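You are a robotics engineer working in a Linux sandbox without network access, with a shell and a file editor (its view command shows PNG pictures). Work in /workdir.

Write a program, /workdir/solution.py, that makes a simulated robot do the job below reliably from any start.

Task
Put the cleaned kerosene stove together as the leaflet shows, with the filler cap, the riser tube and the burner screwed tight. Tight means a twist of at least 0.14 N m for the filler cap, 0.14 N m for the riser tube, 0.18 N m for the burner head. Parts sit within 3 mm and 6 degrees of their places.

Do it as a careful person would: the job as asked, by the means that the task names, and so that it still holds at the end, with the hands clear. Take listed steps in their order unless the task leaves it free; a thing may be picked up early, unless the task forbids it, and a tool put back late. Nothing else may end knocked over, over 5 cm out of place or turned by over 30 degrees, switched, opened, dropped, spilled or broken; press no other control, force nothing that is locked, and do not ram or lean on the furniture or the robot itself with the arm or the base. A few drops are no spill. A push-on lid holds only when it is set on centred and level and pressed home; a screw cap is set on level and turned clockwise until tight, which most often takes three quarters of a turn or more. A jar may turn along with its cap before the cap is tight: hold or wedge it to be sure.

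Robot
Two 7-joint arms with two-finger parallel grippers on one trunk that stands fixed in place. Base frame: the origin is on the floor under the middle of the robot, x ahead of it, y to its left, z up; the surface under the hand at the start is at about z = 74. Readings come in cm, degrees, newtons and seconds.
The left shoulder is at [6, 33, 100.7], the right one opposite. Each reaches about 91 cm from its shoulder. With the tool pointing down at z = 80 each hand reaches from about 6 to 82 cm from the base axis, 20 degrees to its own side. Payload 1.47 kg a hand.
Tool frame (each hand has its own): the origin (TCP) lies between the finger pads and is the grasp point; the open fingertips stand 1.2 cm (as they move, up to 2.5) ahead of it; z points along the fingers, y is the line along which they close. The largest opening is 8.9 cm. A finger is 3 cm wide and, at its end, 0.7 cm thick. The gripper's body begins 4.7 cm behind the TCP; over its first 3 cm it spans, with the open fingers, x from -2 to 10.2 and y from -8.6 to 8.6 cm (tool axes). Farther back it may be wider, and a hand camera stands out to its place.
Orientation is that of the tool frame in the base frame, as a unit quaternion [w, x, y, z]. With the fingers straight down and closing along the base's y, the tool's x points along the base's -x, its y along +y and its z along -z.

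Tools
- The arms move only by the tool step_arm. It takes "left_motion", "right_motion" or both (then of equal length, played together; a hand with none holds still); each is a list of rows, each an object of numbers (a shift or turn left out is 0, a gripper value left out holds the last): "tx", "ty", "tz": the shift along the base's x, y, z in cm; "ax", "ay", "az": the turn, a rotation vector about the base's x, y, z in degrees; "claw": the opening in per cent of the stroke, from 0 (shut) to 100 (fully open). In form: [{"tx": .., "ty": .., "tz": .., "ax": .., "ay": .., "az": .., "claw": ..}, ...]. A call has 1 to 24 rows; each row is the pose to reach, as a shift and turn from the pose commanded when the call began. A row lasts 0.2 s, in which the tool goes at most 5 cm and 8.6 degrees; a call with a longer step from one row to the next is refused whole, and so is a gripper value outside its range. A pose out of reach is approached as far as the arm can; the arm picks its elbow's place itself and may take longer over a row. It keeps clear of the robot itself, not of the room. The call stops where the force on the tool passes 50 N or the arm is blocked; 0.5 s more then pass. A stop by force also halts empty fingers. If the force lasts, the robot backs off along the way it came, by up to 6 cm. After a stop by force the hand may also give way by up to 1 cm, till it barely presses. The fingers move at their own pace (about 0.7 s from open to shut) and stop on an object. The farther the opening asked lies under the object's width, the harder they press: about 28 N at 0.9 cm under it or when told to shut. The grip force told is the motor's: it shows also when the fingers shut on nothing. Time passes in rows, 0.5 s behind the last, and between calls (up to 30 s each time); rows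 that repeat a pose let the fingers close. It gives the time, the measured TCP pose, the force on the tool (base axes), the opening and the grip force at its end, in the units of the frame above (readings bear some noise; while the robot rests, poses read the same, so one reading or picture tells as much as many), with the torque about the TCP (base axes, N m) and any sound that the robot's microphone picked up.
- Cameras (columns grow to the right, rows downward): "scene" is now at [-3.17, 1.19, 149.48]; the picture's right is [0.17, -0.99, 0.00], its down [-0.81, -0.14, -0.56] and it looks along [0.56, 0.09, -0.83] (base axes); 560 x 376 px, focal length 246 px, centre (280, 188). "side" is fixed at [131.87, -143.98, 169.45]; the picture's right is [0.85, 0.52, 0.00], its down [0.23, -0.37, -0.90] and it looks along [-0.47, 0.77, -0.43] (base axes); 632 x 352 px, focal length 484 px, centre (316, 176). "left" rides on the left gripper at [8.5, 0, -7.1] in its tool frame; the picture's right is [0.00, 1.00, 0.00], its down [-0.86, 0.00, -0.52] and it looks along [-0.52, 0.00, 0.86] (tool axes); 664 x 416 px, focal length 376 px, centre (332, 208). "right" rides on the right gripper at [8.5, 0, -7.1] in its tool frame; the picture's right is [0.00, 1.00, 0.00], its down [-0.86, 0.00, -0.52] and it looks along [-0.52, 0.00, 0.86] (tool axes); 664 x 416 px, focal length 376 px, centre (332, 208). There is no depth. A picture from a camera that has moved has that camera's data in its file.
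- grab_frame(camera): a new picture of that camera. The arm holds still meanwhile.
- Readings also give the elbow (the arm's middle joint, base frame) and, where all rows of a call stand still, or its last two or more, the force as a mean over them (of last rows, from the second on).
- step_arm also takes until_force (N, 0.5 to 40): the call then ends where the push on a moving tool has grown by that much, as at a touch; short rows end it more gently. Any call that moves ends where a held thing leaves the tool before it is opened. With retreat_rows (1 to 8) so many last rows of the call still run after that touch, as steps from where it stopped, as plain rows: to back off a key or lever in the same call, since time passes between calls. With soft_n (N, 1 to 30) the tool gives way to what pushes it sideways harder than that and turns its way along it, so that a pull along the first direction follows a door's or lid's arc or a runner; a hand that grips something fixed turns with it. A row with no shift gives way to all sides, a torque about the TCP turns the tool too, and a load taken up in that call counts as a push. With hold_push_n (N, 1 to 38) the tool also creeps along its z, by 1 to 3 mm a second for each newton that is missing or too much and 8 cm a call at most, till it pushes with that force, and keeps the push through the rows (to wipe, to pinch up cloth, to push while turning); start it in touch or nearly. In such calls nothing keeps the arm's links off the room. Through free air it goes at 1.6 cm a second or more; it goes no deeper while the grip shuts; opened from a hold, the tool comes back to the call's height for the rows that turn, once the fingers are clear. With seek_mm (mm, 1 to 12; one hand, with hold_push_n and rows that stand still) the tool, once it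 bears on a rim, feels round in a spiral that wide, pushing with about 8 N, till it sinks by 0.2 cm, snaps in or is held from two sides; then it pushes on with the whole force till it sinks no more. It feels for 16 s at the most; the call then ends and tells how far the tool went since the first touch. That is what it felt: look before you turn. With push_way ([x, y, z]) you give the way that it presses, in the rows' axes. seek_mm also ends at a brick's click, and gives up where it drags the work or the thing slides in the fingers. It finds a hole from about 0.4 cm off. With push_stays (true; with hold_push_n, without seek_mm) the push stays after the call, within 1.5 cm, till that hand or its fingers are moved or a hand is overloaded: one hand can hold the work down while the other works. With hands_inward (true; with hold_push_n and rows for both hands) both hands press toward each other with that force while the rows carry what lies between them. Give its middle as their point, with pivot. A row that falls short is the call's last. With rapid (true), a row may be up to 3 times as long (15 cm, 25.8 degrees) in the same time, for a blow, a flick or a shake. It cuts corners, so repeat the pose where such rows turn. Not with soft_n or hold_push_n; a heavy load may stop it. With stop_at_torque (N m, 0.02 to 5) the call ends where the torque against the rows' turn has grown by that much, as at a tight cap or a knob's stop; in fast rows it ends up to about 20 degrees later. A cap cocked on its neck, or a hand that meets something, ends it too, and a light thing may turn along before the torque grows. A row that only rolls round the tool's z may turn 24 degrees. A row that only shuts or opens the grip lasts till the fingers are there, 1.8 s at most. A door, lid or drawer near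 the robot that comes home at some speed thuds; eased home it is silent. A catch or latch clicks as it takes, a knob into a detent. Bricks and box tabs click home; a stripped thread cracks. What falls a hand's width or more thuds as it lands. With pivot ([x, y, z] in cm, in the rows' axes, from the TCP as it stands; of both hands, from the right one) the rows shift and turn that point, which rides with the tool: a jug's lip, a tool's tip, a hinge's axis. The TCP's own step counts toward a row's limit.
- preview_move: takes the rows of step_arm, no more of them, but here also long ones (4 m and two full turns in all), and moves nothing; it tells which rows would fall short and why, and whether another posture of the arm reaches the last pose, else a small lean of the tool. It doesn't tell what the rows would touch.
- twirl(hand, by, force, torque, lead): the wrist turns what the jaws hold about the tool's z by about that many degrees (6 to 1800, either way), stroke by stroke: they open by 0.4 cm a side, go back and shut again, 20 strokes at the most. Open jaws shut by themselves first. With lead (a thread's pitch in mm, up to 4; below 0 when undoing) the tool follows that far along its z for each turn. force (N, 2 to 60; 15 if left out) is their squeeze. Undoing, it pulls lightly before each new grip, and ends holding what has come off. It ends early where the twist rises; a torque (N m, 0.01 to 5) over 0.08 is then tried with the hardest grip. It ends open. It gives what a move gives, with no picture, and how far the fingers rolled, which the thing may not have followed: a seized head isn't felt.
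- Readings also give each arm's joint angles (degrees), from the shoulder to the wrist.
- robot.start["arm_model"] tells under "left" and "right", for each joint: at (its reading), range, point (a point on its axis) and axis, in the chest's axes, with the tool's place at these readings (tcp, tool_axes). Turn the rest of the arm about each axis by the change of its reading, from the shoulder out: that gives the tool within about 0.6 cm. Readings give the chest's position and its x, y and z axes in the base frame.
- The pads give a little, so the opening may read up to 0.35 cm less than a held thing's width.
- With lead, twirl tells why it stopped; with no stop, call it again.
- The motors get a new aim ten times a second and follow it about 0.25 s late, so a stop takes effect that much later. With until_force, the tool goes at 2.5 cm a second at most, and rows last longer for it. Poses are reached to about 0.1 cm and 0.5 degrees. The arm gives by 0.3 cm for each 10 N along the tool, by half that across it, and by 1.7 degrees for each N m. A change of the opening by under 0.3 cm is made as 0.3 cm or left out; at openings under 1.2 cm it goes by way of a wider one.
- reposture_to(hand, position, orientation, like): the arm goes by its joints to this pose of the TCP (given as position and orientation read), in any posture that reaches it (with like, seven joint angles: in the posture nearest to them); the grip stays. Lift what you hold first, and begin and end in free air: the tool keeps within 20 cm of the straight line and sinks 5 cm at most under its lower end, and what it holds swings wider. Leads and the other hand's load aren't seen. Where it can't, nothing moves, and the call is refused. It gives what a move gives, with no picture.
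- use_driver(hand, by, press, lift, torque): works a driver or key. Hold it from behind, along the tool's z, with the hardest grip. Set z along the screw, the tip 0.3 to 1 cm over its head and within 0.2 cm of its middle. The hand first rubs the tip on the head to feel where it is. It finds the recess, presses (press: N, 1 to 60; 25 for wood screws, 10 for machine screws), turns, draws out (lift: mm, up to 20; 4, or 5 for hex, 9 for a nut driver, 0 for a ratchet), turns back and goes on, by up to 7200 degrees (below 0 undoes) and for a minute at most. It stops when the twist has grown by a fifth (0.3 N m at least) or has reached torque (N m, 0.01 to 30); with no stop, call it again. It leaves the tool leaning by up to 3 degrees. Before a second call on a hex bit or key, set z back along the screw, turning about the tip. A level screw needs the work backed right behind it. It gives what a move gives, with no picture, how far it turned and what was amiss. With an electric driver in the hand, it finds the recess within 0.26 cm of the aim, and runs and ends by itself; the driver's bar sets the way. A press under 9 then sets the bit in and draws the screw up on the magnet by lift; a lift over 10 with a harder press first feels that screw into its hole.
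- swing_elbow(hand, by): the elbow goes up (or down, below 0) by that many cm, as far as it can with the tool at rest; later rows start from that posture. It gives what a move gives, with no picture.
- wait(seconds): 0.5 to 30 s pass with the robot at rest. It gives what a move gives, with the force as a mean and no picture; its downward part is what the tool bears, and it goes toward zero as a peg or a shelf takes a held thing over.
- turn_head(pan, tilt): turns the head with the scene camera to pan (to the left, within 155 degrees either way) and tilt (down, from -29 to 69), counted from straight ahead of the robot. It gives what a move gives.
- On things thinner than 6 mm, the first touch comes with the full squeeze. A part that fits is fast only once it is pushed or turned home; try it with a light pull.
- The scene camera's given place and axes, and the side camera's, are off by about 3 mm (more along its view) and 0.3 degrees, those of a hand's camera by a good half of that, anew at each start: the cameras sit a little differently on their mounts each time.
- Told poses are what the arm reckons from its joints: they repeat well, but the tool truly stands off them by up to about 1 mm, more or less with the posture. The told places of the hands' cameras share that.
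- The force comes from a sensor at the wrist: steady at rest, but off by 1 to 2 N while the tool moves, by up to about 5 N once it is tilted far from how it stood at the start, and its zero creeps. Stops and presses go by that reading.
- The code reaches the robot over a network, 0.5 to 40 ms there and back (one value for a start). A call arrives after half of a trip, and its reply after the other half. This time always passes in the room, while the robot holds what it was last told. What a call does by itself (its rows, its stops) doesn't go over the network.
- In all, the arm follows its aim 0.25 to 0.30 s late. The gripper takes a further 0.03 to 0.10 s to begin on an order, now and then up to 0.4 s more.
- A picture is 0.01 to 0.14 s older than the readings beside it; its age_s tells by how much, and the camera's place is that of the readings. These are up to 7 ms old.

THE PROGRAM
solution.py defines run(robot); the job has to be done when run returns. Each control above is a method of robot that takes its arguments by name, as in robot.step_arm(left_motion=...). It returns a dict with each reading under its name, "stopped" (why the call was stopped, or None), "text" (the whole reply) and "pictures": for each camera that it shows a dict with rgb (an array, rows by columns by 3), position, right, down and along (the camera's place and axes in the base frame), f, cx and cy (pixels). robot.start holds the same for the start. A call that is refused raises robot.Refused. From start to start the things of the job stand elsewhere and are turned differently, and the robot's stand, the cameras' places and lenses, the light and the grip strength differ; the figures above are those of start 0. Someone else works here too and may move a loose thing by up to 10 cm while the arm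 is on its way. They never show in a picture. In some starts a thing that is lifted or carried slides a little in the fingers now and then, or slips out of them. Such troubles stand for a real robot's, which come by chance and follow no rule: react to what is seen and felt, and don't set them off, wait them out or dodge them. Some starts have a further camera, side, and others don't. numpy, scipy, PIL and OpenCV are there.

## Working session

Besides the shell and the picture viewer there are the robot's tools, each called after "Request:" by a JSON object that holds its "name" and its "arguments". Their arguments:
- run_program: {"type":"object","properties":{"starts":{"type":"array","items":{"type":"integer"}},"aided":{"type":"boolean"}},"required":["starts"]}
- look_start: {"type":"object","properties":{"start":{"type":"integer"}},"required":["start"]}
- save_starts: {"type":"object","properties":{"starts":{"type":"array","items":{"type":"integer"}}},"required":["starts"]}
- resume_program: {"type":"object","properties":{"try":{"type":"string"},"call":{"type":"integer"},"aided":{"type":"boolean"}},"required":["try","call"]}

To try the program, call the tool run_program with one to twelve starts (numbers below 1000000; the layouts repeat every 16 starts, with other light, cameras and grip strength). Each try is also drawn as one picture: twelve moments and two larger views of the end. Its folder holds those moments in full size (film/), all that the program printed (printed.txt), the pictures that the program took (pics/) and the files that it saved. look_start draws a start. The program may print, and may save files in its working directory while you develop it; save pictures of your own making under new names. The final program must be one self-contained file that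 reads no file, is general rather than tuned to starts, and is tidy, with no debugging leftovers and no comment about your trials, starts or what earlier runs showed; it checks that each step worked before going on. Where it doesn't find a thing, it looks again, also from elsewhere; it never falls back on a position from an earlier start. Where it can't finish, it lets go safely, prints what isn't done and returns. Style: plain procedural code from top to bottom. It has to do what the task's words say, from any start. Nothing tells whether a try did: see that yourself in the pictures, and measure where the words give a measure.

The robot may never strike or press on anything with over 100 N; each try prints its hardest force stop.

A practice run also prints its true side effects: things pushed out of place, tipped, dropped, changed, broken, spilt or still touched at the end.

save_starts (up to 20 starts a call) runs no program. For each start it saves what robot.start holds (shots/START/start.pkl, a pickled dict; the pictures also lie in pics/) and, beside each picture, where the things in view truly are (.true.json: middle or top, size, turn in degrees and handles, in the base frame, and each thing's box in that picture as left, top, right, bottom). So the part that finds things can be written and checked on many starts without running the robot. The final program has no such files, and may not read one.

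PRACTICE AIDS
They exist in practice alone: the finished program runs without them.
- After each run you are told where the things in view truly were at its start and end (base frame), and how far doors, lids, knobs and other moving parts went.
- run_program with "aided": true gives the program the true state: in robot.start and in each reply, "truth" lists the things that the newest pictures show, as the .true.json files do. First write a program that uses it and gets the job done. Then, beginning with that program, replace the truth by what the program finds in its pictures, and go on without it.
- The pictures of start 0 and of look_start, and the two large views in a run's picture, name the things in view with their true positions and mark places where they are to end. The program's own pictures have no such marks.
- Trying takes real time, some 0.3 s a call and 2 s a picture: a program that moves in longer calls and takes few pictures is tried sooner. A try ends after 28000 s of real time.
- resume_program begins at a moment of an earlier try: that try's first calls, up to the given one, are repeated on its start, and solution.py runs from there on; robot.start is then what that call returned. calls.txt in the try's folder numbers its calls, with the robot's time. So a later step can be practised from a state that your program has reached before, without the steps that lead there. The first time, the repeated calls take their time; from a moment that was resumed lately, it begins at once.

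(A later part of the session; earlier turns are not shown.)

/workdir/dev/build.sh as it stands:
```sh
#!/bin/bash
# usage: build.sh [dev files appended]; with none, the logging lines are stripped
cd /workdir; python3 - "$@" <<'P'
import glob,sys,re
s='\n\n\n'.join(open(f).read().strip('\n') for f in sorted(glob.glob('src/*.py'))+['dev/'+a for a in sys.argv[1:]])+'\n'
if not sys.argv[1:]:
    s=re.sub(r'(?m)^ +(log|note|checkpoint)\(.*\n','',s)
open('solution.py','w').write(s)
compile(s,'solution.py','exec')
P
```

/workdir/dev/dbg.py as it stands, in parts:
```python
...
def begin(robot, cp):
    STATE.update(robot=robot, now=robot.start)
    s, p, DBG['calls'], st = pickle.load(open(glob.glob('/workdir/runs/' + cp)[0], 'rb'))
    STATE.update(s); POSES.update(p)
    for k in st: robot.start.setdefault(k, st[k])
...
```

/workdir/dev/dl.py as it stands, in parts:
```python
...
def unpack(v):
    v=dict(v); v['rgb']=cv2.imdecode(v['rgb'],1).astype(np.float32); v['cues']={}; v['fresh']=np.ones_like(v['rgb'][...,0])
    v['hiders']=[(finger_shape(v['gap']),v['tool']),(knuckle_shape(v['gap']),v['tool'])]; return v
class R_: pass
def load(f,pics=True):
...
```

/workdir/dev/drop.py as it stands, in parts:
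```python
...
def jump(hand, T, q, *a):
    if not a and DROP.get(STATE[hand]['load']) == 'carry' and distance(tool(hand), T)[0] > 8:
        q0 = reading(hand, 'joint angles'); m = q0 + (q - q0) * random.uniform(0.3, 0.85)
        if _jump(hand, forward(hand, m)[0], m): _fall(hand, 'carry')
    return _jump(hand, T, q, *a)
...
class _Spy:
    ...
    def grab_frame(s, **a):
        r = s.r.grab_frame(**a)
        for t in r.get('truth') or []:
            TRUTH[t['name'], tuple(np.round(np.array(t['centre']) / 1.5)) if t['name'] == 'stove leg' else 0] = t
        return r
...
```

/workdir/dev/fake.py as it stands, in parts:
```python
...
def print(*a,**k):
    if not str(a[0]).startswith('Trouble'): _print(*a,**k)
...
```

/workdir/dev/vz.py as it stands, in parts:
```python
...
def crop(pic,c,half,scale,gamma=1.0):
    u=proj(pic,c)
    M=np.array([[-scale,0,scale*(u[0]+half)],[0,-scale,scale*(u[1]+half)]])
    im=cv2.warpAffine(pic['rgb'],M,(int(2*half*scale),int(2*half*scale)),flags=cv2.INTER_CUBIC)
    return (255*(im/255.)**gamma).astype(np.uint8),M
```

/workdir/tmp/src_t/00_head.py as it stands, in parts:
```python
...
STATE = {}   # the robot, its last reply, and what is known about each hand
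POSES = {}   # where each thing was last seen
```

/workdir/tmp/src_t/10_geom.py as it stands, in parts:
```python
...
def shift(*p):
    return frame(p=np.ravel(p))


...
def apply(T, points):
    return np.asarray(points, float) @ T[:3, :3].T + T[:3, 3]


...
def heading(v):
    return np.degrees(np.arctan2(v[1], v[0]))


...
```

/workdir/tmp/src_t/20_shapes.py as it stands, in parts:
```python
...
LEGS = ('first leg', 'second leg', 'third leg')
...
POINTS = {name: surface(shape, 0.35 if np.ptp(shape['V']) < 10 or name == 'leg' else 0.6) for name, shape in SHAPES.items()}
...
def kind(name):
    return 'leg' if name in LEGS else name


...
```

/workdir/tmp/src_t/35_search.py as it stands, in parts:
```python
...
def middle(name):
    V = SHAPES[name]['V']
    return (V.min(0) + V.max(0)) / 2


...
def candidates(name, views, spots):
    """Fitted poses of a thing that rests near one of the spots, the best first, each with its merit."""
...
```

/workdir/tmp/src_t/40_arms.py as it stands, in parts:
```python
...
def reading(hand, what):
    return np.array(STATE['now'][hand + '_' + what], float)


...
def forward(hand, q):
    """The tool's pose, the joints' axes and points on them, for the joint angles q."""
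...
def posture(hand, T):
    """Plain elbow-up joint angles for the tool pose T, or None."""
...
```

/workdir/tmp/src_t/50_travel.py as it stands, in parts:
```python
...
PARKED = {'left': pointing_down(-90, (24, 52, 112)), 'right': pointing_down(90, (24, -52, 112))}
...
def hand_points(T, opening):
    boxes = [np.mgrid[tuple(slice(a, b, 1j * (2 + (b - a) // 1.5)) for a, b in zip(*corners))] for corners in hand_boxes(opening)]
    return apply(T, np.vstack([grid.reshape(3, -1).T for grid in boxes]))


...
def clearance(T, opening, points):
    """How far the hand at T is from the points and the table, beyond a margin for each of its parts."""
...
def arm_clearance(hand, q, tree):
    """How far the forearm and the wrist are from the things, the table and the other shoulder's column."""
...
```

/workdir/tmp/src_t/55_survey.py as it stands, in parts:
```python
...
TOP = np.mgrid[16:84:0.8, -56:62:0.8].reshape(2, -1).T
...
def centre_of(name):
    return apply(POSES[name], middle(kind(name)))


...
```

```bash
cd /workdir; grep -n -B16 -A10 "did not get through" runs/041_start7/log.txt | cut -c1-230; echo ------; grep -n "TROUBLE\|seen\|took\|plan " runs/041_start199/log.txt | tail -28 | cut -c1-150;  grep -n -m1 -B16 "neither hand" runs/041_start199/log.txt | cut -c1-150
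```

```text
326-242 step l  p[51.18 45.63 97.97] f[-0.2  0.3  0.3] m[-0.04 -0.05  0.02] g5.36/0 
327-243 step l  p[51.17 45.64 82.94] f[-0.3  0.1  0.1] m[-0.01 -0.05  0.02] g5.36/0 
328-244 look left
329-  last look 0.61 [-0.05  0.08 -0.08] 0.2
330-245 step l  p[50.62 45.88 81.49] f[-0.2 -0.1 -0.1] m[ 0.01 -0.02  0.01] g4.37/0 
331-246 step l {'until_force': 4} p[49.56 46.27 78.16] f[-0.1  0.1  0.4] m[-0.02 -0.04  0.01] g4.37/0 
332-247 step l  p[49.56 46.26 78.17] f[-0.1  0.2  0.4] m[-0.03 -0.04  0.02] g2.37/25 
333-took pump plunger True 2.37 2.38 [-0.02 -0.02 -0.03]
334-248 step l  p[49.52 46.26 84.17] f[-0.3  0.  -0.3] m[-0.01 -0.05  0.01] g2.37/25 
335-249 step l  p[49.56 46.29 99.17] f[-0.1  0.  -0.5] m[ 0.   -0.02  0.  ] g2.37/24 
336-250 step l  p[49.55 46.3  99.14] f[-0.2  0.  -0.5] m[-0.01 -0.03  0.01] g2.37/25 
337-251 step l  p[49.55 46.3  99.15] f[-0.2  0.  -0.5] m[-0.01 -0.03  0.01] g2.37/25 
338-252 step l  p[49.55 46.3  99.15] f[-0.1  0.  -0.4] m[-0.01 -0.02  0.01] g2.37/25 
339-253 step l  p[49.55 46.3  99.15] f[-0.2  0.1 -0.5] m[-0.03 -0.02  0.01] g2.37/25 
340-254 step l  p[49.55 46.3  99.15] f[-0.2  0.1 -0.4] m[-0.02 -0.03  0.01] g2.37/25 
341-255 step l  p[49.55 46.3  99.14] f[-0.2  0.1 -0.4] m[-0.02 -0.03  0.01] g2.37/25 
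342:TROUBLE the left hand did not get through
343-256 repo l  p[52.66 -0.66 94.62] f[ 0.1 -0.3 -0.6] m[ 0.   -0.02  0.04] g2.37/26 
344-257 step l  p[52.7  -0.7  91.58] f[-0.1 -0.2 -0.5] m[-0.01 -0.03  0.04] g2.37/25 
345-258 look left
346-in hand 0.59 [-0.02  0.01  0.05] [-0.04 -0.52 -0.14]
347-   REFUSED reposture_to it found no way there; nothing moved
348-      from [ 49.  14.   1. 126. -99.  51.  94.] to [ 29.   4.  -3. 131. -41.  -0.  10.] [56.3  2.5 97.5] [ 0.64 -0.32 -0.7 ] every row is in reach
349-259 repo l  p[51.4   1.67 89.12] f[-0.2 -0.1 -0.9] m[ 0.01 -0.08  0.02] g2.37/25 
350-   REFUSED reposture_to it found no way there; nothing moved
351-      from [ 38.   9.  -0. 128. -70.  25.  52.] to [ 29.   4.  -3. 131. -41.  -0.  10.] [56.3  2.5 97.5] [ 0.64 -0.32 -0.7 ] every row is in reach
352-260 repo l  p[52.89  1.4  92.07] f[-0.1 -0.4 -1.2] m[ 0.02 -0.07  0.05] g2.37/25 
------
34:  seen burner head 0.68 [43.37 -6.5  77.34] tilt 0.1 
35:  seen riser tube 0.55 [ 46.84 -26.29  76.06] tilt 97.0 
36:  seen flame cap 0.65 [ 50.73 -18.35  76.01] tilt 0.0 
37:  seen flame ring 0.65 [51.81 -7.48 75.76] tilt 0.3 
38:  seen pump plunger 0.6 [60.56 43.42 78.43] tilt 23.4 
44:  seen filler cap 0.69 [ 52.   -25.69  75.65] tilt 0.1 
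45:plan right 0.15 2.86 4.9 tilt 30 lean 30 False
53:took filler cap True 2.83 2.86 [-0.02 -0.04 -0.13]
71:  seen tank 0.44 [58.36 12.63 79.4 ] tilt 0.0 -76.8
83:  seen tank 0.6 [58.28 12.63 79.38] tilt 0.0 -76.2
93:  seen tank 0.4 [58.37 12.76 79.37] tilt 0.0 -76.0
157:  seen tank 0.63 [58.3  12.88 79.51] tilt 0.0 -76.8
167:  seen pump plunger 0.67 [59.55 42.44 78.53] tilt 0.1 
168:plan left 0.41 2.38 4.4 tilt 40 lean 40 False
178:took pump plunger True 2.35 2.38 [ 0.03 -0.07  0.05]
185:TROUBLE the pump plunger was left far out
268:  seen pump plunger 0.61 [62.51 70.4  77.64] tilt 0.0 
269:plan left 0.18 2.38 4.4 tilt 60 lean 60 False
277:took pump plunger True 2.35 2.38 [-0.02 -0.04 -0.03]
283:TROUBLE the pump plunger slipped out of the fingers
341:  seen pump plunger 0.55 [73.95 49.19 75.09] tilt 84.0 
342:plan left 0.31 2.38 4.4 tilt 9 lean 75 False
350:took pump plunger True 2.32 2.38 [-0.    0.05 -0.04]
353:TROUBLE the pump plunger slipped out of the fingers
388:TROUBLE neither hand can look at the pump plunger
441:TROUBLE neither hand can look at the pump plunger
442:TROUBLE neither hand can look at the pump plunger
443:TROUBLE neither hand can look at the pump plunger
372-264 look right
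373-265 repo r  p[ 43.55 -17.9  107.6 ] f[-0.4  1.4  0.4] m[-0.2  -0.06 -0.03] g8.88/0 
374-266 step r  p[ 43.53 -17.9  107.6 ] f[-0.3  1.   0.8] m[-0.14 -0.03 -0.03] g6.47/0 
375-267 look right
376-268 repo r  p[ 45.09  -5.22 108.43] f[-0.4  1.4  0.7] m[-0.15 -0.06  0.  ] g6.47/0 
377-269 step r  p[ 45.09  -5.22 108.42] f[-0.4  1.1  0.8] m[-0.1  -0.06  0.01] g4.00/0 
378-270 look right
379-271 repo r  p[ 47.8   -8.12 107.53] f[-0.3  1.3  0.3] m[-0.18 -0.06  0.01] g4.00/0 
380-272 step r  p[ 47.79  -8.12 107.51] f[-0.4  1.4  0.6] m[-0.21 -0.07  0.02] g8.85/0 
381-273 look right
382-   guess True [73.97 30.87 75.21] [-0.46 -0.89  0.04] 0.55 0.64 0.64
383-   guess True [71.47 28.59 77.73] [ 0.46 -0.07 -0.88] 0.27 0.51 0.51
384-   guess False [60.79 32.14 94.08] [0.15 0.98 0.16] 0.02 0.0 0.0
385-   guess False [73.96 30.87 75.23] [-0.46 -0.89  0.04] 0.55 0.64 0.64
386-   guess False [71.53 28.63 77.52] [ 0.48 -0.04 -0.88] 0.25 0.51 0.51
387-   guess False [71.9  28.   77.72] [ 0.33  0.18 -0.93] 0.3 0.51 0.51
388:TROUBLE neither hand can look at the pump plunger
```

View /workdir/runs/041_start7/film.png

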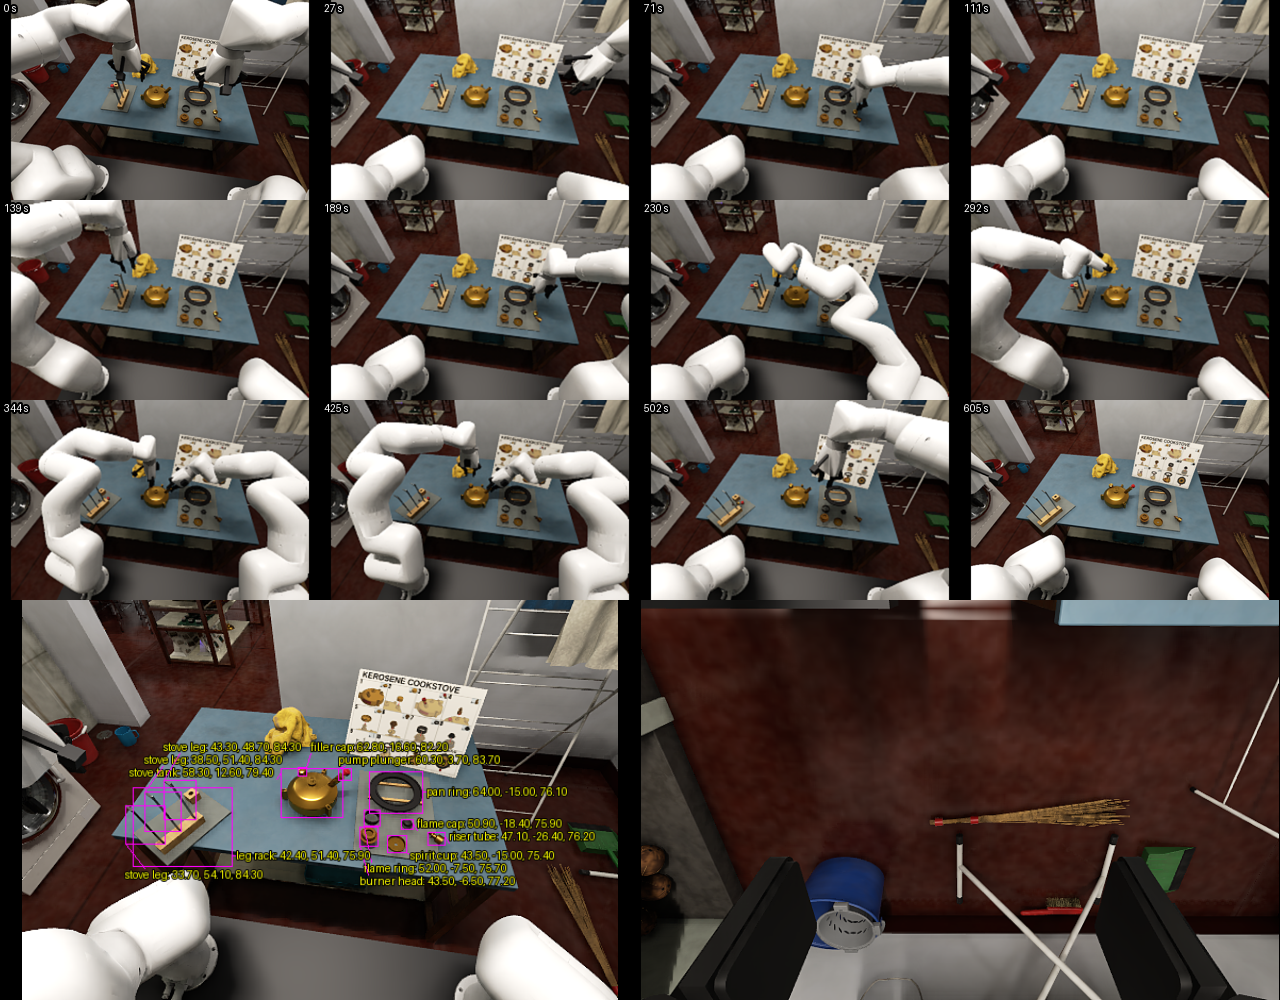

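```bash
cd /workdir; grep -n -i "stopped\|force" runs/041_start7/calls.txt | grep -v "until_force" | head -5 | cut -c1-250; n=$(grep -n "^turning" runs/041_start7/log.txt | head -1 | cut -d: -f1); sed -n "$((n-3)),$((n+32))p" runs/041_start7/log.txt | cut -c1-210; grep -n "seen rack\|seen tank" runs/041_start7/log.txt
```

```text
130 step l  p[61.16 16.11 84.51] f[-0.2  0.1 -0.5] m[ 0.   -0.05 -0.01] g3.77/0 
131 step l  p[57.48 14.59 87.54] f[-0.4 -0.1 -0.4] m[ 0.02 -0.06  0.  ] g3.77/0 
== checkpoint put filler cap call 131 t 315.4 18:32:05
turning 0.79 left 118 180 [60.84  3.07 84.8 ] [-0.15  0.63 -0.77] 2.14
132 step l  p[57.44 14.6  93.53] f[-0.4 -0.1 -0.4] m[ 0.02 -0.07 -0.01] g3.77/0 
133 repo l  p[ 23.76  51.95 112.03] f[-0.2  0.   0.1] m[ 0.   -0.02 -0.01] g3.77/0 
134 repo r  p[61.53  0.03 88.57] f[ 0.   0.3 -0.5] m[-0.02  0.09  0.04] g8.84/0 
135 step r  p[61.54  0.03 88.61] f[-0.1  0.4 -0.4] m[-0.03  0.07  0.03] g6.16/0 
136 look right
  seen tank 0.65 [58.3  12.47 79.31] tilt 0.0 -77.0
137 step r  p[60.89  1.12 86.94] f[ 0.   0.3 -0.4] m[-0.01  0.08  0.03] g3.95/0 
138 step r {'until_force': 4} p[60.49  2.99 84.63] f[ 0.1  0.3 -0.4] m[-0.01  0.09  0.04] g3.95/0 
139 step r  p[60.49  2.98 84.62] f[ 0.2  0.2 -0.4] m[0.08 0.06 0.09] g2.24/27 
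140 repo l  p[62.51 16.52 93.14] f[-0.3  0.   0.2] m[ 0.   -0.03  0.  ] g3.77/0 
141 step l  p[62.54 16.55 93.16] f[-0.5 -0.1  0. ] m[ 0.02 -0.07  0.  ] g4.84/0 
142 step l  p[62.57 16.56 90.12] f[-0.3  0.2  0.1] m[-0.02 -0.05  0.  ] g4.84/0 
143 look left
144 repo l  p[62.62 16.59 90.21] f[-0.5  0.   0. ] m[-0.01 -0.07  0.01] g4.84/0 
145 look left
  seen tank 0.48 [58.41 12.46 79.39] tilt 0.0 -77.0
  support 0.48
CHECK filler cap [0.01 0.05 0.56] 0.8
146 step l  p[62.73 16.61 86.81] f[-0.6 -0.1  0. ] m[ 0.02 -0.09  0.  ] g3.77/0 
147 step l  p[62.72 16.57 84.84] f[-0.4 -0.1  0. ] m[ 0.01 -0.05  0.  ] g3.77/0 
148 step l  p[62.72 16.57 84.83] f[-0.5 -0.2  0. ] m[ 0.03 -0.06  0.01] g2.83/25 
149 step l {'stop_at_torque': 0.1} p[62.72 16.65 84.75] f[-1.1  1.3  0.1] m[ 0.04 -0.06  0.03] g2.83/25 
   twist []
150 step l  p[62.73 16.53 84.77] f[-0.7  0.1  0. ] m[-0.01 -0.1   0.  ] g3.77/0 
151 step l  p[62.71 16.57 84.8 ] f[-0.6  0.2 -0.3] m[-0.01 -0.08  0.  ] g3.77/0 
152 step l  p[62.73 16.59 84.68] f[-0.1  0.3  0. ] m[-0.04 -0.02  0.01] g3.77/0 
153 step l  p[62.74 16.61 84.68] f[0.1 0.6 0.2] m[ 0.   -0.01  0.  ] g2.83/25 
154 step l {'stop_at_torque': 0.1} p[62.68 16.64 84.61] f[-0.1 -0.1 -2.2] m[ 0.01 -0.09 -0.01] g2.83/25 
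   twist []
155 step l  p[62.73 16.62 84.7 ] f[-0.4  0.3  0. ] m[-0.03 -0.05  0.01] g3.77/0 
156 step l  p[62.71 16.61 84.69] f[-0.2 -0.1 -0.1] m[ 0.01 -0.03  0.  ] g3.77/0 
157 step l  p[62.75 16.58 84.61] f[-0.3  0.2  0. ] m[-0.02 -0.04  0.  ] g3.77/0 
27:  seen rack 0.57 [56.78 37.45 75.84] tilt 0.1 89.5
28:  seen tank 0.44 [58.51 12.56 79.37] tilt 0.0 -76.6
174:  seen tank 0.46 [58.57 12.64 79.49] tilt 0.0 -76.7
190:  seen tank 0.65 [58.3  12.47 79.31] tilt 0.0 -77.0
200:  seen tank 0.48 [58.41 12.46 79.39] tilt 0.0 -77.0
265:  seen tank 0.53 [58.38 12.56 79.42] tilt 0.0 -77.6
306:  seen rack 0.55 [42.43 51.37 75.87] tilt 0.1 61.1
307:  seen tank 0.42 [58.47 12.45 79.34] tilt 0.0 -77.5
357:  seen tank 0.6 [58.43 12.49 79.39] tilt 0.0 -77.6
371:  seen tank 0.5 [58.38 12.48 79.36] tilt 0.0 -77.6
```

```bash
cd /workdir; sed -n 140,181p runs/041_start7/log.txt | cut -c1-250; cat runs/041_start7/calls.txt | sed -n 108,128p | cut -c1-220; cat runs/041_start7/printed.txt | tail
```

```text
97 step r {'until_force': 3} p[38.66  6.38 76.5 ] f[ 0.7 -0.1 -0.8] m[-0.04 -0.07 -0.04] g2.96/28 stopped in row 13 (right hand): the force on the tool changed by as much as was asked; the
98 step r  p[38.58  6.41 76.49] f[ 0.  -0.1 -0.8] m[-0.01 -0.07 -0.06] g3.87/0 
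99 step r  p[34.15  6.42 78.88] f[ 0.   0.2 -0.9] m[-0.01 -0.09 -0.09] g3.87/0 
100 step r  p[34.09  6.4  84.86] f[ 0.   0.1 -0.9] m[-0.03 -0.1  -0.08] g3.87/0 
101 repo r  p[44.58  6.39 87.19] f[ 0.1  0.1 -0.5] m[ 0.    0.03 -0.01] g3.87/0 
102 step r  p[44.56  6.38 87.18] f[ 0.3  0.  -0.6] m[-0.01  0.06 -0.01] g8.84/0 
103 look right
104 repo r  p[40.84 10.03 87.2 ] f[ 0.2  0.  -0.4] m[-0.01  0.02 -0.02] g8.84/0 
105 look right
  seen filler cap 0.75 [40.95  5.93 75.46] tilt 87.4 
plan left -0.02 2.86 4.9 tilt 42 lean 45 False
106 repo r  p[ 32.43 -21.02 103.56] f[ 0.1  0.1 -0.5] m[-0.01  0.02 -0.01] g8.84/0 
107 repo r  p[ 23.98 -52.06 111.87] f[ 0.   0.1 -0.2] m[-0.01  0.01 -0.01] g8.84/0 
108 repo l  p[36.    5.94 90.76] f[-0.1  0.1 -0.2] m[-0.01 -0.02  0.  ] g8.89/0 
109 step l  p[35.9   5.94 90.77] f[-0.2 -0.1 -0.5] m[ 0.   -0.06  0.01] g5.88/0 
110 step l  p[35.94  5.9  80.73] f[-0.3 -0.1 -0.2] m[ 0.01 -0.04  0.01] g5.88/0 
111 look left
  last look 0.67 [-0.06 -0.01 -0.05] 0.1
112 step l  p[36.91  6.02 79.61] f[-0.5 -0.5 -0.2] m[ 0.05 -0.07  0.05] g4.89/0 
113 step l {'until_force': 4} p[39.28  5.98 77.  ] f[-0.5 -0.2  0. ] m[ 0.01 -0.06  0.02] g4.89/0 
114 step l  p[39.27  5.98 77.  ] f[-0.5 -0.4  0. ] m[ 0.03 -0.06  0.03] g2.83/24 
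took filler cap True 2.83 2.86 [-0.03  0.01  0.03]
115 step l  p[39.25  5.97 82.98] f[-0.2 -0.2 -1. ] m[ 0.02 -0.03  0.02] g2.83/24 
116 repo l  p[61.79 17.86 97.93] f[-0.3 -0.4 -0.9] m[ 0.04 -0.03  0.06] g2.83/24 
117 step l  p[61.8  17.84 87.9 ] f[-0.1 -0.4 -0.9] m[ 0.04 -0.02  0.05] g2.83/24 
118 look left
in hand 0.55 [ 0.16 -0.    0.22] [-0.04  7.11  0.04]
119 step l  p[61.76 17.88 97.9 ] f[-0.2 -0.5 -1. ] m[ 0.03 -0.05  0.05] g2.83/24 
120 repo l  p[61.81 17.88 95.91] f[-0.4 -0.4 -0.8] m[ 0.05 -0.07  0.  ] g2.83/24 
121 repo l  p[54.57 13.25 96.41] f[-0.5 -0.2 -0.7] m[ 0.03 -0.07  0.  ] g2.83/24 
122 repo l  p[54.53 13.23 91.37] f[-0.3 -0.3 -0.8] m[ 0.01 -0.02  0.02] g2.83/24 
123 step l  p[54.54 13.24 88.45] f[-0.3  0.1 -0.9] m[-0.02 -0.03 -0.02] g2.83/24 
124 look left
in hand 0.57 [-0.   -0.01 -0.02] [-0.    0.42  0.04]
  seen tank 0.46 [58.57 12.64 79.49] tilt 0.0 -76.7
125 step l  p[54.57 13.3  91.44] f[ 0.1 -0.3 -1.2] m[ 0.03 -0.03  0.03] g2.83/24 
126 repo l  p[58.99 15.16 88.72] f[-0.1 -0.2 -1. ] m[ 0.01 -0.02  0.02] g2.83/24 
127 step l  p[61.16 16.13 86.93] f[-0.3 -0.1 -0.5] m[-0.02  0.   -0.01] g2.83/24 
128 step l  p[61.14 16.13 86.93] f[-0.1 -0.1 -0.7] m[-0.01  0.01  0.  ] g2.83/24 
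129 step l {'until_force': 7} p[61.3  16.19 84.35] f[-0.7  0.5 -1.7] m[-0.02 -0.08 -0.05] g2.83/24 stopped in row 8 (left hand): the force on the tool changed by as much as was asked; the c
  lowered -0.08
130 step l  p[61.16 16.11 84.51] f[-0.2  0.1 -0.5] m[ 0.   -0.05 -0.01] g3.77/0 
108 264.1 s reposture_to
109 270.1 s reposture_to
110 272.3 s step_arm
111 274.0 s step_arm
112 274.1 s grab_frame
113 275.2 s step_arm
114 277.4 s step_arm
115 278.7 s step_arm
116 280.3 s step_arm
117 286.2 s reposture_to
118 288.0 s step_arm
119 288.1 s grab_frame
120 292.4 s step_arm
121 294.5 s reposture_to
122 300.8 s reposture_to
123 303.2 s reposture_to
124 304.6 s step_arm
125 304.6 s grab_frame
126 307.4 s step_arm
127 308.3 s reposture_to
128 309.7 s step_arm
Trouble: the filler cap slipped out of the fingers.
Trouble: the filler cap is the wrong way round.
Trouble: the filler cap cannot be brought to its place as it is held.
Trouble: the left hand did not get through.
The stove is put together.
```

```bash
cd /workdir; grep -n "stopped\|REFUSED\|heard" runs/041_start7/log.txt | cut -c1-260; ls runs/041_start7/film; sed -n 128,150p runs/041_start7/calls.txt | tr '\n' ';'
```

```text
56:39 step l  p[ 51.03 -25.91  83.54] f[-0.5  0.  -0.1] m[-0.01 -0.06 -0.01] g1.87/0 stopped in row 5 (left hand): the held thing left the tool; the commanded pose is now the 
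126:   REFUSED reposture_to it found no way there; nothing moved
140:97 step r {'until_force': 3} p[38.66  6.38 76.5 ] f[ 0.7 -0.1 -0.8] m[-0.04 -0.07 -0.04] g2.96/28 stopped in row 13 (right hand): the force on the tool changed by as much as was asked; the
179:129 step l {'until_force': 7} p[61.3  16.19 84.35] f[-0.7  0.5 -1.7] m[-0.02 -0.08 -0.05] g2.83/24 stopped in row 8 (left hand): the force on the tool changed by as much as was asked; the c
242:179 step l {'stop_at_torque': 0.1} p[62.8  16.62 84.35] f[0.  0.5 0.2] m[ 0.04 -0.01 -0.16] g2.83/25 stopped in row 19 (left hand): the torque grew by the amount asked; the commanded pose is 
276:206 repo l  p[52.33 48.8  89.62] f[-0.1 -0.2 -0.2] m[ 0.01 -0.03  0.  ] g8.89/0 stopped (left hand): the force on the tool passed its limit at 74 N (the readings are from
347:   REFUSED reposture_to it found no way there; nothing moved
350:   REFUSED reposture_to it found no way there; nothing moved
361:267 step l {'until_force': 3} p[60.4   3.32 87.75] f[ 0.2 -0.9  0.2] m[ 0.03 -0.02  0.02] g2.37/25 stopped in row 18 (left hand): the force on the tool changed by as much as was asked; the 
00_0s.png
01_27s.png
02_71s.png
03_111s.png
04_139s.png
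05_189s.png
06_230s.png
07_292s.png
08_344s.png
09_425s.png
10_502s.png
11_605s.png
128 309.7 s step_arm;129 310.6 s step_arm;130 312.9 s step_arm;131 314.1 s step_arm;132 315.4 s step_arm;133 319.7 s step_arm;134 322.3 s reposture_to;135 325.7 s reposture_to;136 327.1 s step_arm;137 327.1 s grab_frame;138 328.3 s step_arm;139 330.3 s step_arm;140 331.7 s step_arm;141 336.3 s reposture_to;142 337.5 s step_arm;143 338.8 s step_arm;144 338.9 s grab_frame;145 341.5 s reposture_to;146 341.6 s grab_frame;147 343.7 s step_arm;148 344.7 s step_arm;149 345.9 s step_arm;150 348.9 s step_arm;
```

```bash
cd /workdir; python3 - <<'P'
from PIL import Image
ims=[Image.open(f'/workdir/runs/041_start7/film/{n}.png') for n in ('06_230s','07_292s','08_344s','09_425s','10_502s','11_605s')]
print(ims[0].size); w,h=ims[0].size
S=Image.new('RGB',(3*480,2*400))
for k,im in enumerate(ims): S.paste(im.crop((int(.12*w),int(.25*h),int(.52*w),int(.75*h))).resize((480,400),Image.LANCZOS),(k%3*480,k//3*400))
S.save('/workdir/tmp/a.png')
P
sed -n 266,306p runs/041_start7/log.txt | cut -c1-200 | grep -v "look\|guess" | head -24
```

```text
(640, 400)
  support 0.59
CHECK filler cap [-0.01 -0.01 -0.03] 0.4
== checkpoint done filler cap call 199 t 443.4 18:36:48
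200 step l  p[ 66.38  16.51 103.59] f[-0.2  0.1  0.2] m[-0.01 -0.03  0.  ] g8.84/0 
201 repo l  p[62.86 44.3  99.99] f[-0.1  0.1  0.1] m[-0.02 -0.03  0.  ] g8.84/0 
202 step l  p[62.91 44.21 89.95] f[-0.6  0.  -0.1] m[-0.01 -0.09  0.01] g8.84/0 
204 repo l  p[57.91 45.68 94.92] f[-0.1  0.  -0.2] m[ 0.01 -0.02  0.01] g8.84/0 
  seen pump plunger 0.54 [51.78 46.41 75.94] tilt 87.5 
206 repo l  p[52.33 48.8  89.62] f[-0.1 -0.2 -0.2] m[ 0.01 -0.03  0.  ] g8.89/0 stopped (left hand): the force on the tool passed its limit at 74 N (the readings are from
207 step l  p[49.98 49.63 87.58] f[ 2.4 -0.2  1.7] m[-0.05  0.25  0.1 ] g8.84/0 
209 repo l  p[54.9  48.41 92.4 ] f[-0.4  0.2  0. ] m[-0.04 -0.06  0.  ] g8.84/0 
  seen pump plunger 0.23 [51.78 46.41 75.94] tilt 87.5 
211 repo l  p[ 44.1   43.02 108.48] f[-0.2 -0.1 -0.2] m[ 0.01 -0.04  0.02] g8.84/0 
213 repo l  p[ 41.67  30.68 107.3 ] f[-0.2 -0.2 -0.2] m[ 0.03 -0.05  0.01] g8.89/0 
214 step l  p[ 41.67  30.68 107.3 ] f[-0.3 -0.2 -0.3] m[ 0.03 -0.06  0.01] g6.47/0 
216 repo l  p[ 42.99  17.97 108.26] f[-0.2  0.2  0. ] m[-0.03 -0.03 -0.01] g6.47/0 
217 step l  p[ 42.99  17.98 108.26] f[-0.2  0.2 -0.1] m[-0.03 -0.03  0.  ] g3.95/0 
219 repo l  p[ 45.74  28.59 107.32] f[-0.3 -0.2  0. ] m[ 0.04 -0.06  0.01] g3.95/0 
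220 step l  p[ 45.75  28.59 107.33] f[-0.3 -0.3  0.1] m[ 0.04 -0.06  0.01] g8.84/0 
222 repo l  p[ 23.97  52.03 111.98] f[-0.5 -0.1  0. ] m[ 0.02 -0.07  0.  ] g8.84/0 
223 repo r  p[ 40.06 -24.73 108.67] f[ 0.2  0.5 -0.6] m[-0.04  0.07  0.02] g4.00/0 
224 step r  p[ 40.06 -24.78 108.64] f[ 0.5  0.4 -0.5] m[-0.04  0.1   0.03] g8.89/0 
226 repo r  p[ 39.6  -13.35 107.55] f[ 0.5  0.6 -0.6] m[-0.1   0.07 -0.04] g8.89/0 
227 step r  p[ 39.61 -13.36 107.55] f[ 0.5  0.6 -0.7] m[-0.09  0.07 -0.04] g6.47/0 
```

View /workdir/tmp/a.png

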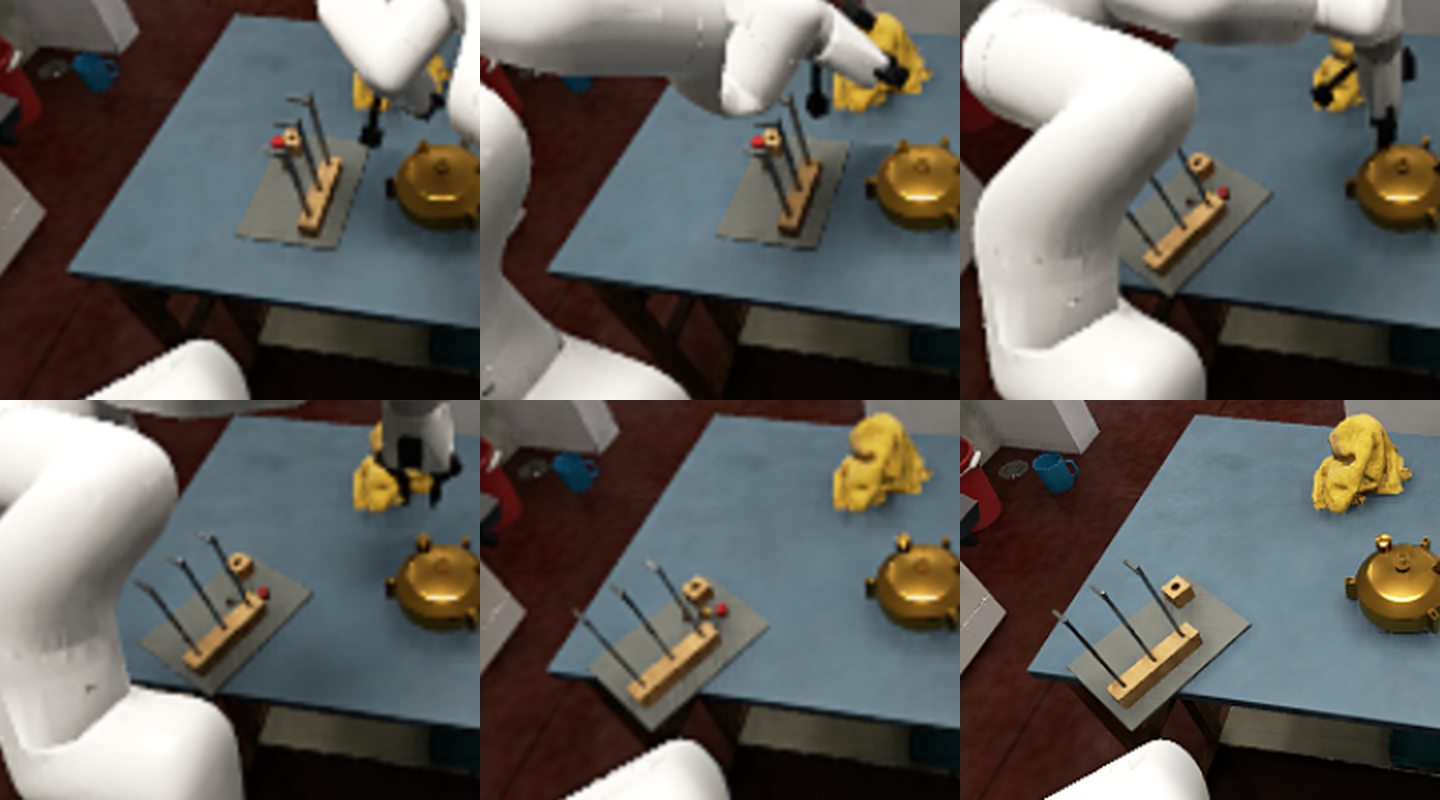

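```bash
cd /workdir; export OMP_NUM_THREADS=1; cat > tmp/w9.py <<'P'
exec(open('/workdir/dev/dl.py').read())
run='/workdir/runs/041_start7'
s,p,_,st=pickle.load(open(run+'/cp_put_filler_cap.pkl','rb')); STATE.update(s); POSES.update(p); r=R_(); r.start=st; STATE['robot']=r
L=lambda k: unpack(pickle.load(open(f'{run}/v{k:03d}.pkl','rb'))[0])
print(sorted(f[-7:-4] for f in glob.glob(run+'/v[12]*.pkl'))[:22])
old=POSES['rack']; print('old',centre_of('rack'),heading(old[:3,0]))
T,m=candidates('rack',[L(203),L(205)],TOP)[0]; print(apply(T,middle('rack')),heading(T[:3,0]),m)
legs=cKDTree(np.vstack([apply(POSES[n],POINTS[kind(n)]) for n in LEGS]))
for k in (111,118,124):
    v=L(k); q=posture('left',v['tool']); T,_,J=forward('left',q); print(k,v['tool'][:3,3].round(),v['tool'][:3,2].round(2),q.round(),'arm',round(arm_clearance('left',q,legs),1),'hand',round(clearance(T,2.8,legs.data),1),J[3:].round().tolist())
P
python3 tmp/w9.py; grep -n "def hand_boxes" -A22 src/*.py | cut -c1-190; sed -n '/^def forward/,/^def posture/p' src/40_arms.py; python3 dev/show.py 041_start7 111 118 124 136 143 145
```

```text
['103', '105', '111', '118', '124', '136', '143', '145', '197', '199', '203', '205', '208', '210', '212', '215', '218', '221', '225', '228', '231', '234']
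old [56.78 37.45 75.84] 89.48931178990742
[48.29 48.99 75.8 ] 65.47986589091944 0.48117120293942073
111 [36.  6. 81.] [ 0.67 -0.   -0.74] [ 51.   1.   1. 152. -94.  32. 138.] arm 10.8 hand 2.8 [[10.0, 28.0, 130.0], [24.0, 11.0, 103.0], [24.0, 11.0, 103.0], [26.0, 6.0, 92.0]]
118 [62. 18. 88.] [ 0.48 -0.52 -0.7 ] [ 10.  15.   2. 124.  85.  23.  69.] arm 2.3 hand 1.1 [[18.0, 31.0, 128.0], [46.0, 24.0, 107.0], [46.0, 24.0, 107.0], [55.0, 26.0, 98.0]]
124 [55. 13. 89.] [ 0.73  0.3  -0.61] [ 35.   9.  -1. 132. -85.  41. -53.] arm 16.7 hand 2.8 [[14.0, 28.0, 129.0], [37.0, 12.0, 107.0], [37.0, 12.0, 107.0], [44.0, 9.0, 98.0]]
src/20_shapes.py:100:def hand_boxes(opening):
src/20_shapes.py-101-    """Boxes (low corner, high corner) in the tool frame that hold the hand; the first two are the fingertips."""
src/20_shapes.py-102-    tip, y = fingertip(opening), opening / 2
src/20_shapes.py-103-    pairs = [((-1.55, y, tip - 4), (1.55, y + 0.7, tip)), ((-0.8, y, tip - 4), (0.8, y + 1.4, tip - 1.1)),
src/20_shapes.py-104-             ((-1.6, y, tip - 6), (1.6, y + 2.7, tip - 3.1))]
src/20_shapes.py-105-    boxes = [b for lo, hi in pairs for b in ((lo, hi), ((lo[0], -hi[1], lo[2]), (hi[0], -lo[1], hi[2])))]
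src/20_shapes.py-106-    wide = max(y + 4.2, 5.6)
src/20_shapes.py-107-    return np.array(boxes + [((-2, -wide, -11), (2, wide, -4.7)), ((-3.9, -4.5, -16), (3.9, 4.5, -7.7)),
src/20_shapes.py-108-                             ((0, -2.6, -11), (10.3, 2.6, -5.6)), ((-4.8, -4.8, -28), (4.8, 4.8, -15))])
src/20_shapes.py-109-
def forward(hand, q):
    """The tool's pose, the joints' axes and points on them, for the joint angles q."""
    model = STATE['robot'].start['arm_model'][hand]
    R, t = np.eye(3), np.array(STATE['robot'].start['chest position'])
    axes, points = np.array(model['axis']), np.array(model['point'])
    for i, change in enumerate(np.radians(q - np.array(model['at']))):
        after = R @ cv2.Rodrigues(axes[i] * change)[0]
        at = R @ points[i] + t
        R, t = after, at - after @ points[i]
        axes[i], points[i] = R @ axes[i], at
    return frame(R @ np.array(model['tool_axes']).T, R @ model['tcp'] + t), axes, points


def limits(hand):
    return np.array(STATE['robot'].start['arm_model'][hand]['range']).T


def inverse(hand, T, q, relax=25, spare=4):
    """Joint angles near q that reach T, eased toward a plain posture; None if there are none."""
    low, high = limits(hand)
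    q = np.array(q, float)
    for i in range(relax + 12):
        now, axes, points = forward(hand, q)
        error = np.r_[(T[:3, 3] - now[:3, 3]) / 30, cv2.Rodrigues(T[:3, :3] @ now[:3, :3].T)[0].ravel()]
        if i >= relax and np.linalg.norm(error) < 2e-3:
            return q if (q > low + spare).all() and (q < high - spare).all() else None
        J = np.r_[np.cross(axes, now[:3, 3] - points).T / 30, axes.T]
        solve = J.T @ np.linalg.inv(J @ J.T + 1e-3 * np.eye(6))
        step = solve @ error
        if i < relax:
            pull = np.maximum(low + 30 - q, 0) - np.maximum(q - high + 30, 0) - q * [0, 0, 0.3, 0, 0.05, 0, 0]
            step += (np.eye(7) - solve @ J) @ np.radians(pull)
        q += np.degrees(step * min(1, 0.5 / (np.abs(step).max() + 1e-9)))
        if i < relax:
            q[4::2] = (q[4::2] + 180) % 360 - 180
    return None


def posture(hand, T):
```

View /workdir/tmp/a.png

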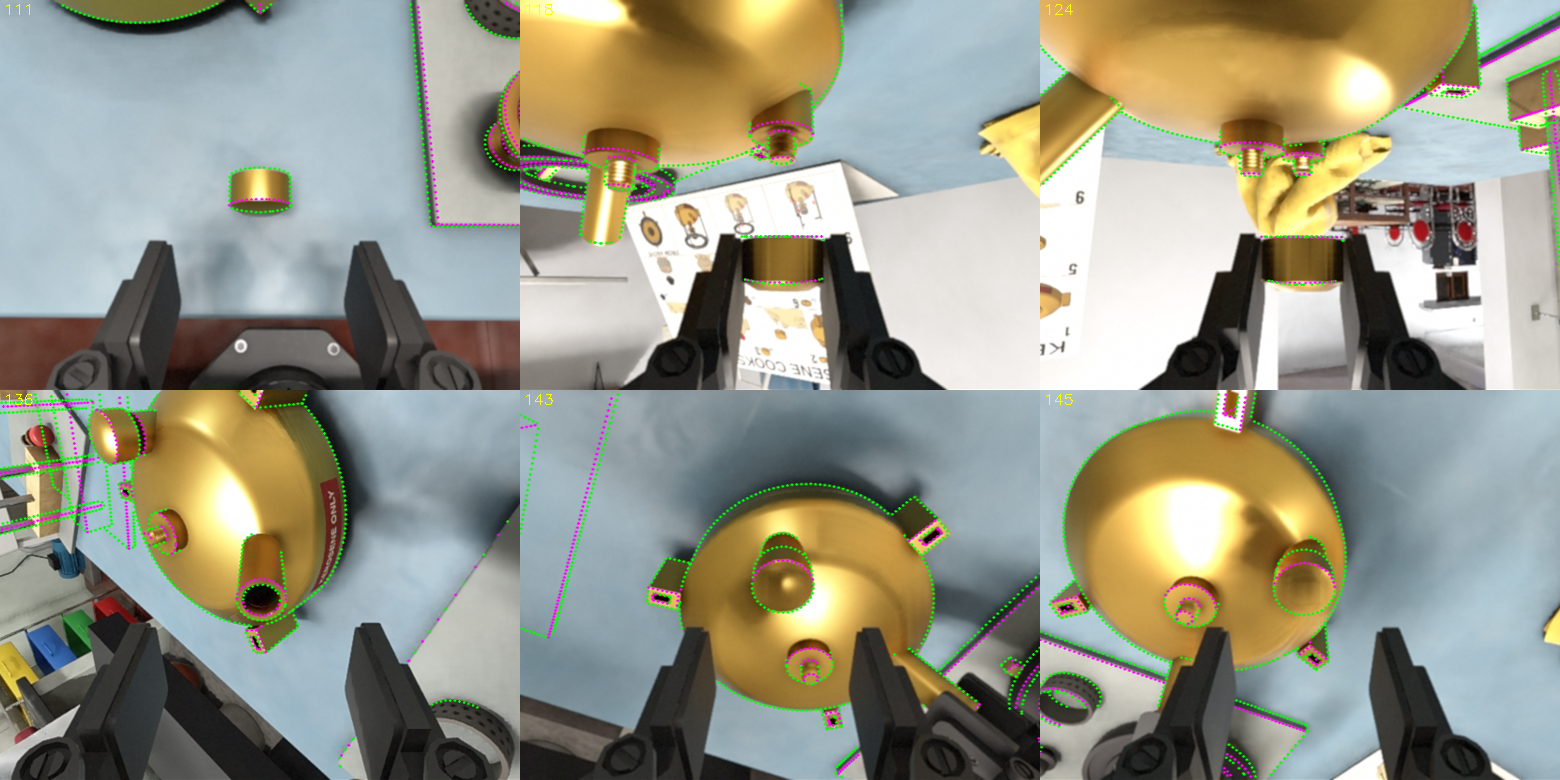

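```bash
cd /workdir; export OMP_NUM_THREADS=1; cat > tmp/w10.py <<'P'
exec(open('/workdir/dev/dl.py').read())
run='/workdir/runs/041_start7'
s,p,_,st=pickle.load(open(run+'/cp_put_filler_cap.pkl','rb')); STATE.update(s); POSES.update(p); r=R_(); r.start=st; STATE['robot']=r
T0=shift(0,0,6)@STATE['left']['sent']; print(T0[:3].round(2))
q0=posture('left',T0); q1=posture('left',PARKED['left']); print(q0.round(),q1.round())
legs=cKDTree(np.vstack([apply(POSES[n],POINTS[kind(n)]) for n in LEGS])); print(legs.data[:,2].max())
for a in np.linspace(0,1,21):
    q=q0+a*(q1-q0); T=forward('left',q)[0]
    print('%.2f'%a,T[:3,3].round(1),'cam',apply(T,[8.5,0,-7]).round(1),'hand %.1f arm %.1f'%(clearance(T,3.8,legs.data),arm_clearance('left',q,legs)),'dist %.1f'%legs.query(hand_points(T,3.8))[0].min())
P
python3 tmp/w10.py; sed -n '/^def posture/,$p' src/40_arms.py | head -24; sed -n '/^def detours/,/^def roundabout/p' src/50_travel.py
```

```text
[[-0.56 -0.39  0.73 57.5 ]
 [-0.24  0.92  0.31 14.56]
 [-0.79  0.   -0.61 93.54]]
[ 31.   5.  -1. 129. -80.  40. -64.] [ -47.  -40.   -0.  126.    0.   94. -137.]
93.83758611468068
0.00 [57.5 14.6 93.5] cam [47.6 10.4 91.1] hand 2.8 arm 21.6 dist 14.7
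0.05 [58.4 19.2 95.4] cam [49.  14.  92.9] hand 2.8 arm 23.5 dist 10.7
0.10 [58.7 23.8 97.1] cam [49.9 17.7 94.7] hand 2.8 arm 25.3 dist 6.7
0.15 [58.5 28.4 98.7] cam [50.3 21.3 96.4] hand 2.8 arm 12.5 dist 3.8
0.20 [ 57.7  32.7 100.2] cam [50.3 24.8 98. ] hand 2.7 arm 11.7 dist 3.8
0.25 [ 56.4  36.8 101.4] cam [49.8 28.2 99.6] hand 2.8 arm 11.6 dist 5.3
0.30 [ 54.7  40.6 102.6] cam [ 48.8  31.4 101.1] hand 2.8 arm 12.1 dist 5.4
0.35 [ 52.7  43.9 103.6] cam [ 47.6  34.2 102.5] hand 2.8 arm 33.1 dist 6.3
0.40 [ 50.3  46.9 104.5] cam [ 46.1  36.8 103.9] hand 2.8 arm 34.5 dist 7.8
0.45 [ 47.8  49.4 105.3] cam [ 44.4  39.  105.3] hand 2.8 arm 35.7 dist 9.9
0.50 [ 45.2  51.5 106. ] cam [ 42.5  40.9 106.5] hand 2.8 arm 36.9 dist 12.3
0.55 [ 42.5  53.2 106.6] cam [ 40.5  42.4 107.8] hand 2.8 arm 38.0 dist 14.5
0.60 [ 39.8  54.3 107.2] cam [ 38.5  43.6 109.1] hand 2.8 arm 39.1 dist 16.7
0.65 [ 37.2  55.1 107.7] cam [ 36.4  44.4 110.3] hand 2.8 arm 40.1 dist 19.0
0.70 [ 34.7  55.5 108.3] cam [ 34.4  45.  111.5] hand 2.8 arm 41.0 dist 21.2
0.75 [ 32.3  55.6 108.8] cam [ 32.5  45.3 112.8] hand 2.8 arm 41.9 dist 23.4
0.80 [ 30.2  55.3 109.4] cam [ 30.6  45.3 114. ] hand 2.8 arm 42.8 dist 25.5
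0.85 [ 28.3  54.8 109.9] cam [ 28.8  45.2 115.3] hand 2.8 arm 42.7 dist 27.6
0.90 [ 26.6  54.  110.6] cam [ 27.1  44.8 116.5] hand 2.8 arm 41.4 dist 28.7
0.95 [ 25.2  53.1 111.3] cam [ 25.5  44.2 117.8] hand 2.8 arm 40.0 dist 29.5
1.00 [ 24.  52. 112.] cam [ 24.   43.5 119. ] hand 2.8 arm 38.5 dist 30.2
def posture(hand, T):
    """Plain elbow-up joint angles for the tool pose T, or None."""
    side = 1 if hand == 'right' else -1
    wrist = apply(T, [0, 0, -24]) - SHOULDERS[hand]
    if np.linalg.norm(wrist) > 80:
        return None
    toward = heading(wrist)
    roll = (side * (toward - heading(upright(T)[:3, 0])) + 180) % 360 - 180
    q = inverse(hand, T, [side * toward, -10, 0, 120, 0, 70, roll])
    if q is None or abs(q[4]) < 115:
        return q
    flipped = inverse(hand, T, [*q[:4], q[4] - 180 * np.sign(q[4]), -q[5], q[6] - 180 * np.sign(q[6])])
    return q if flipped is None else flipped


def between(A, B, share):
    R = Rotation.from_rotvec(rotvec(B[:3, :3] @ A[:3, :3].T) * share, degrees=True).as_matrix()
    return frame(R @ A[:3, :3], A[:3, 3] + share * (B[:3, 3] - A[:3, 3]))


def distance(A, B):
    """The shift and the turn from one pose to another."""
    return np.linalg.norm(A[:3, 3] - B[:3, 3]), np.linalg.norm(rotvec(B[:3, :3] @ A[:3, :3].T))

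def detours(hand, A, B):
    """Lists of (pose, posture) to pass between A and B: none, one aside, or two with the fingers down to unwind the wrist."""
    halfway, across = between(A, B, 0.5), unit(np.cross(B[:3, 3] - A[:3, 3], Z))
    poses = [shift(across * aside + Z * up) @ P for P in ([halfway, upright(halfway)] if halfway[2, 2] > -0.95 else [halfway])
             for aside in (0, 10, -10, 20, -20) for up in (4, 12, 20, 28)]
    found = [[]] + [[(P, q)] for P in poses for q in [posture(hand, P)] if q is not None]
    for up in (8, 18) if STATE[hand]['load'] and max(A[2, 2], B[2, 2]) > -0.95 else ():
        ends = ([shift(0, 0, up) @ upright(T) @ turn(Z, roll) for roll in (0, 50, -50)] for T in (A, B))
        firsts, seconds = ([(P, q) for P in some for q in [posture(hand, P)] if q is not None] for some in ends)
        found += [[first, second] for first in firsts for second in seconds]
    return found


def roundabout(hand, rises, falls, tree):
```

```bash
cd /workdir; cat > dev/t_rack.py <<'P'
def run(robot):
    begin(robot, '041_start7/cp_put_filler_cap.pkl')
    print(reading('left', 'position'), reading('left', 'joint angles'))
    robot.grab_frame(camera='scene')
    r = jump('left', PARKED['left'], posture('left', PARKED['left']))
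    print([l for l in STATE['now']['text'].split('\n') if not l.startswith(('right_', 'chest', 'head'))])
    robot.grab_frame(camera='scene')
P
dev/build.sh dbg.py t_rack.py; sed -n 131,136p runs/041_start7/calls.txt
```

```text
131 314.1 s step_arm
132 315.4 s step_arm
133 319.7 s step_arm
134 322.3 s reposture_to
135 325.7 s reposture_to
136 327.1 s step_arm
```

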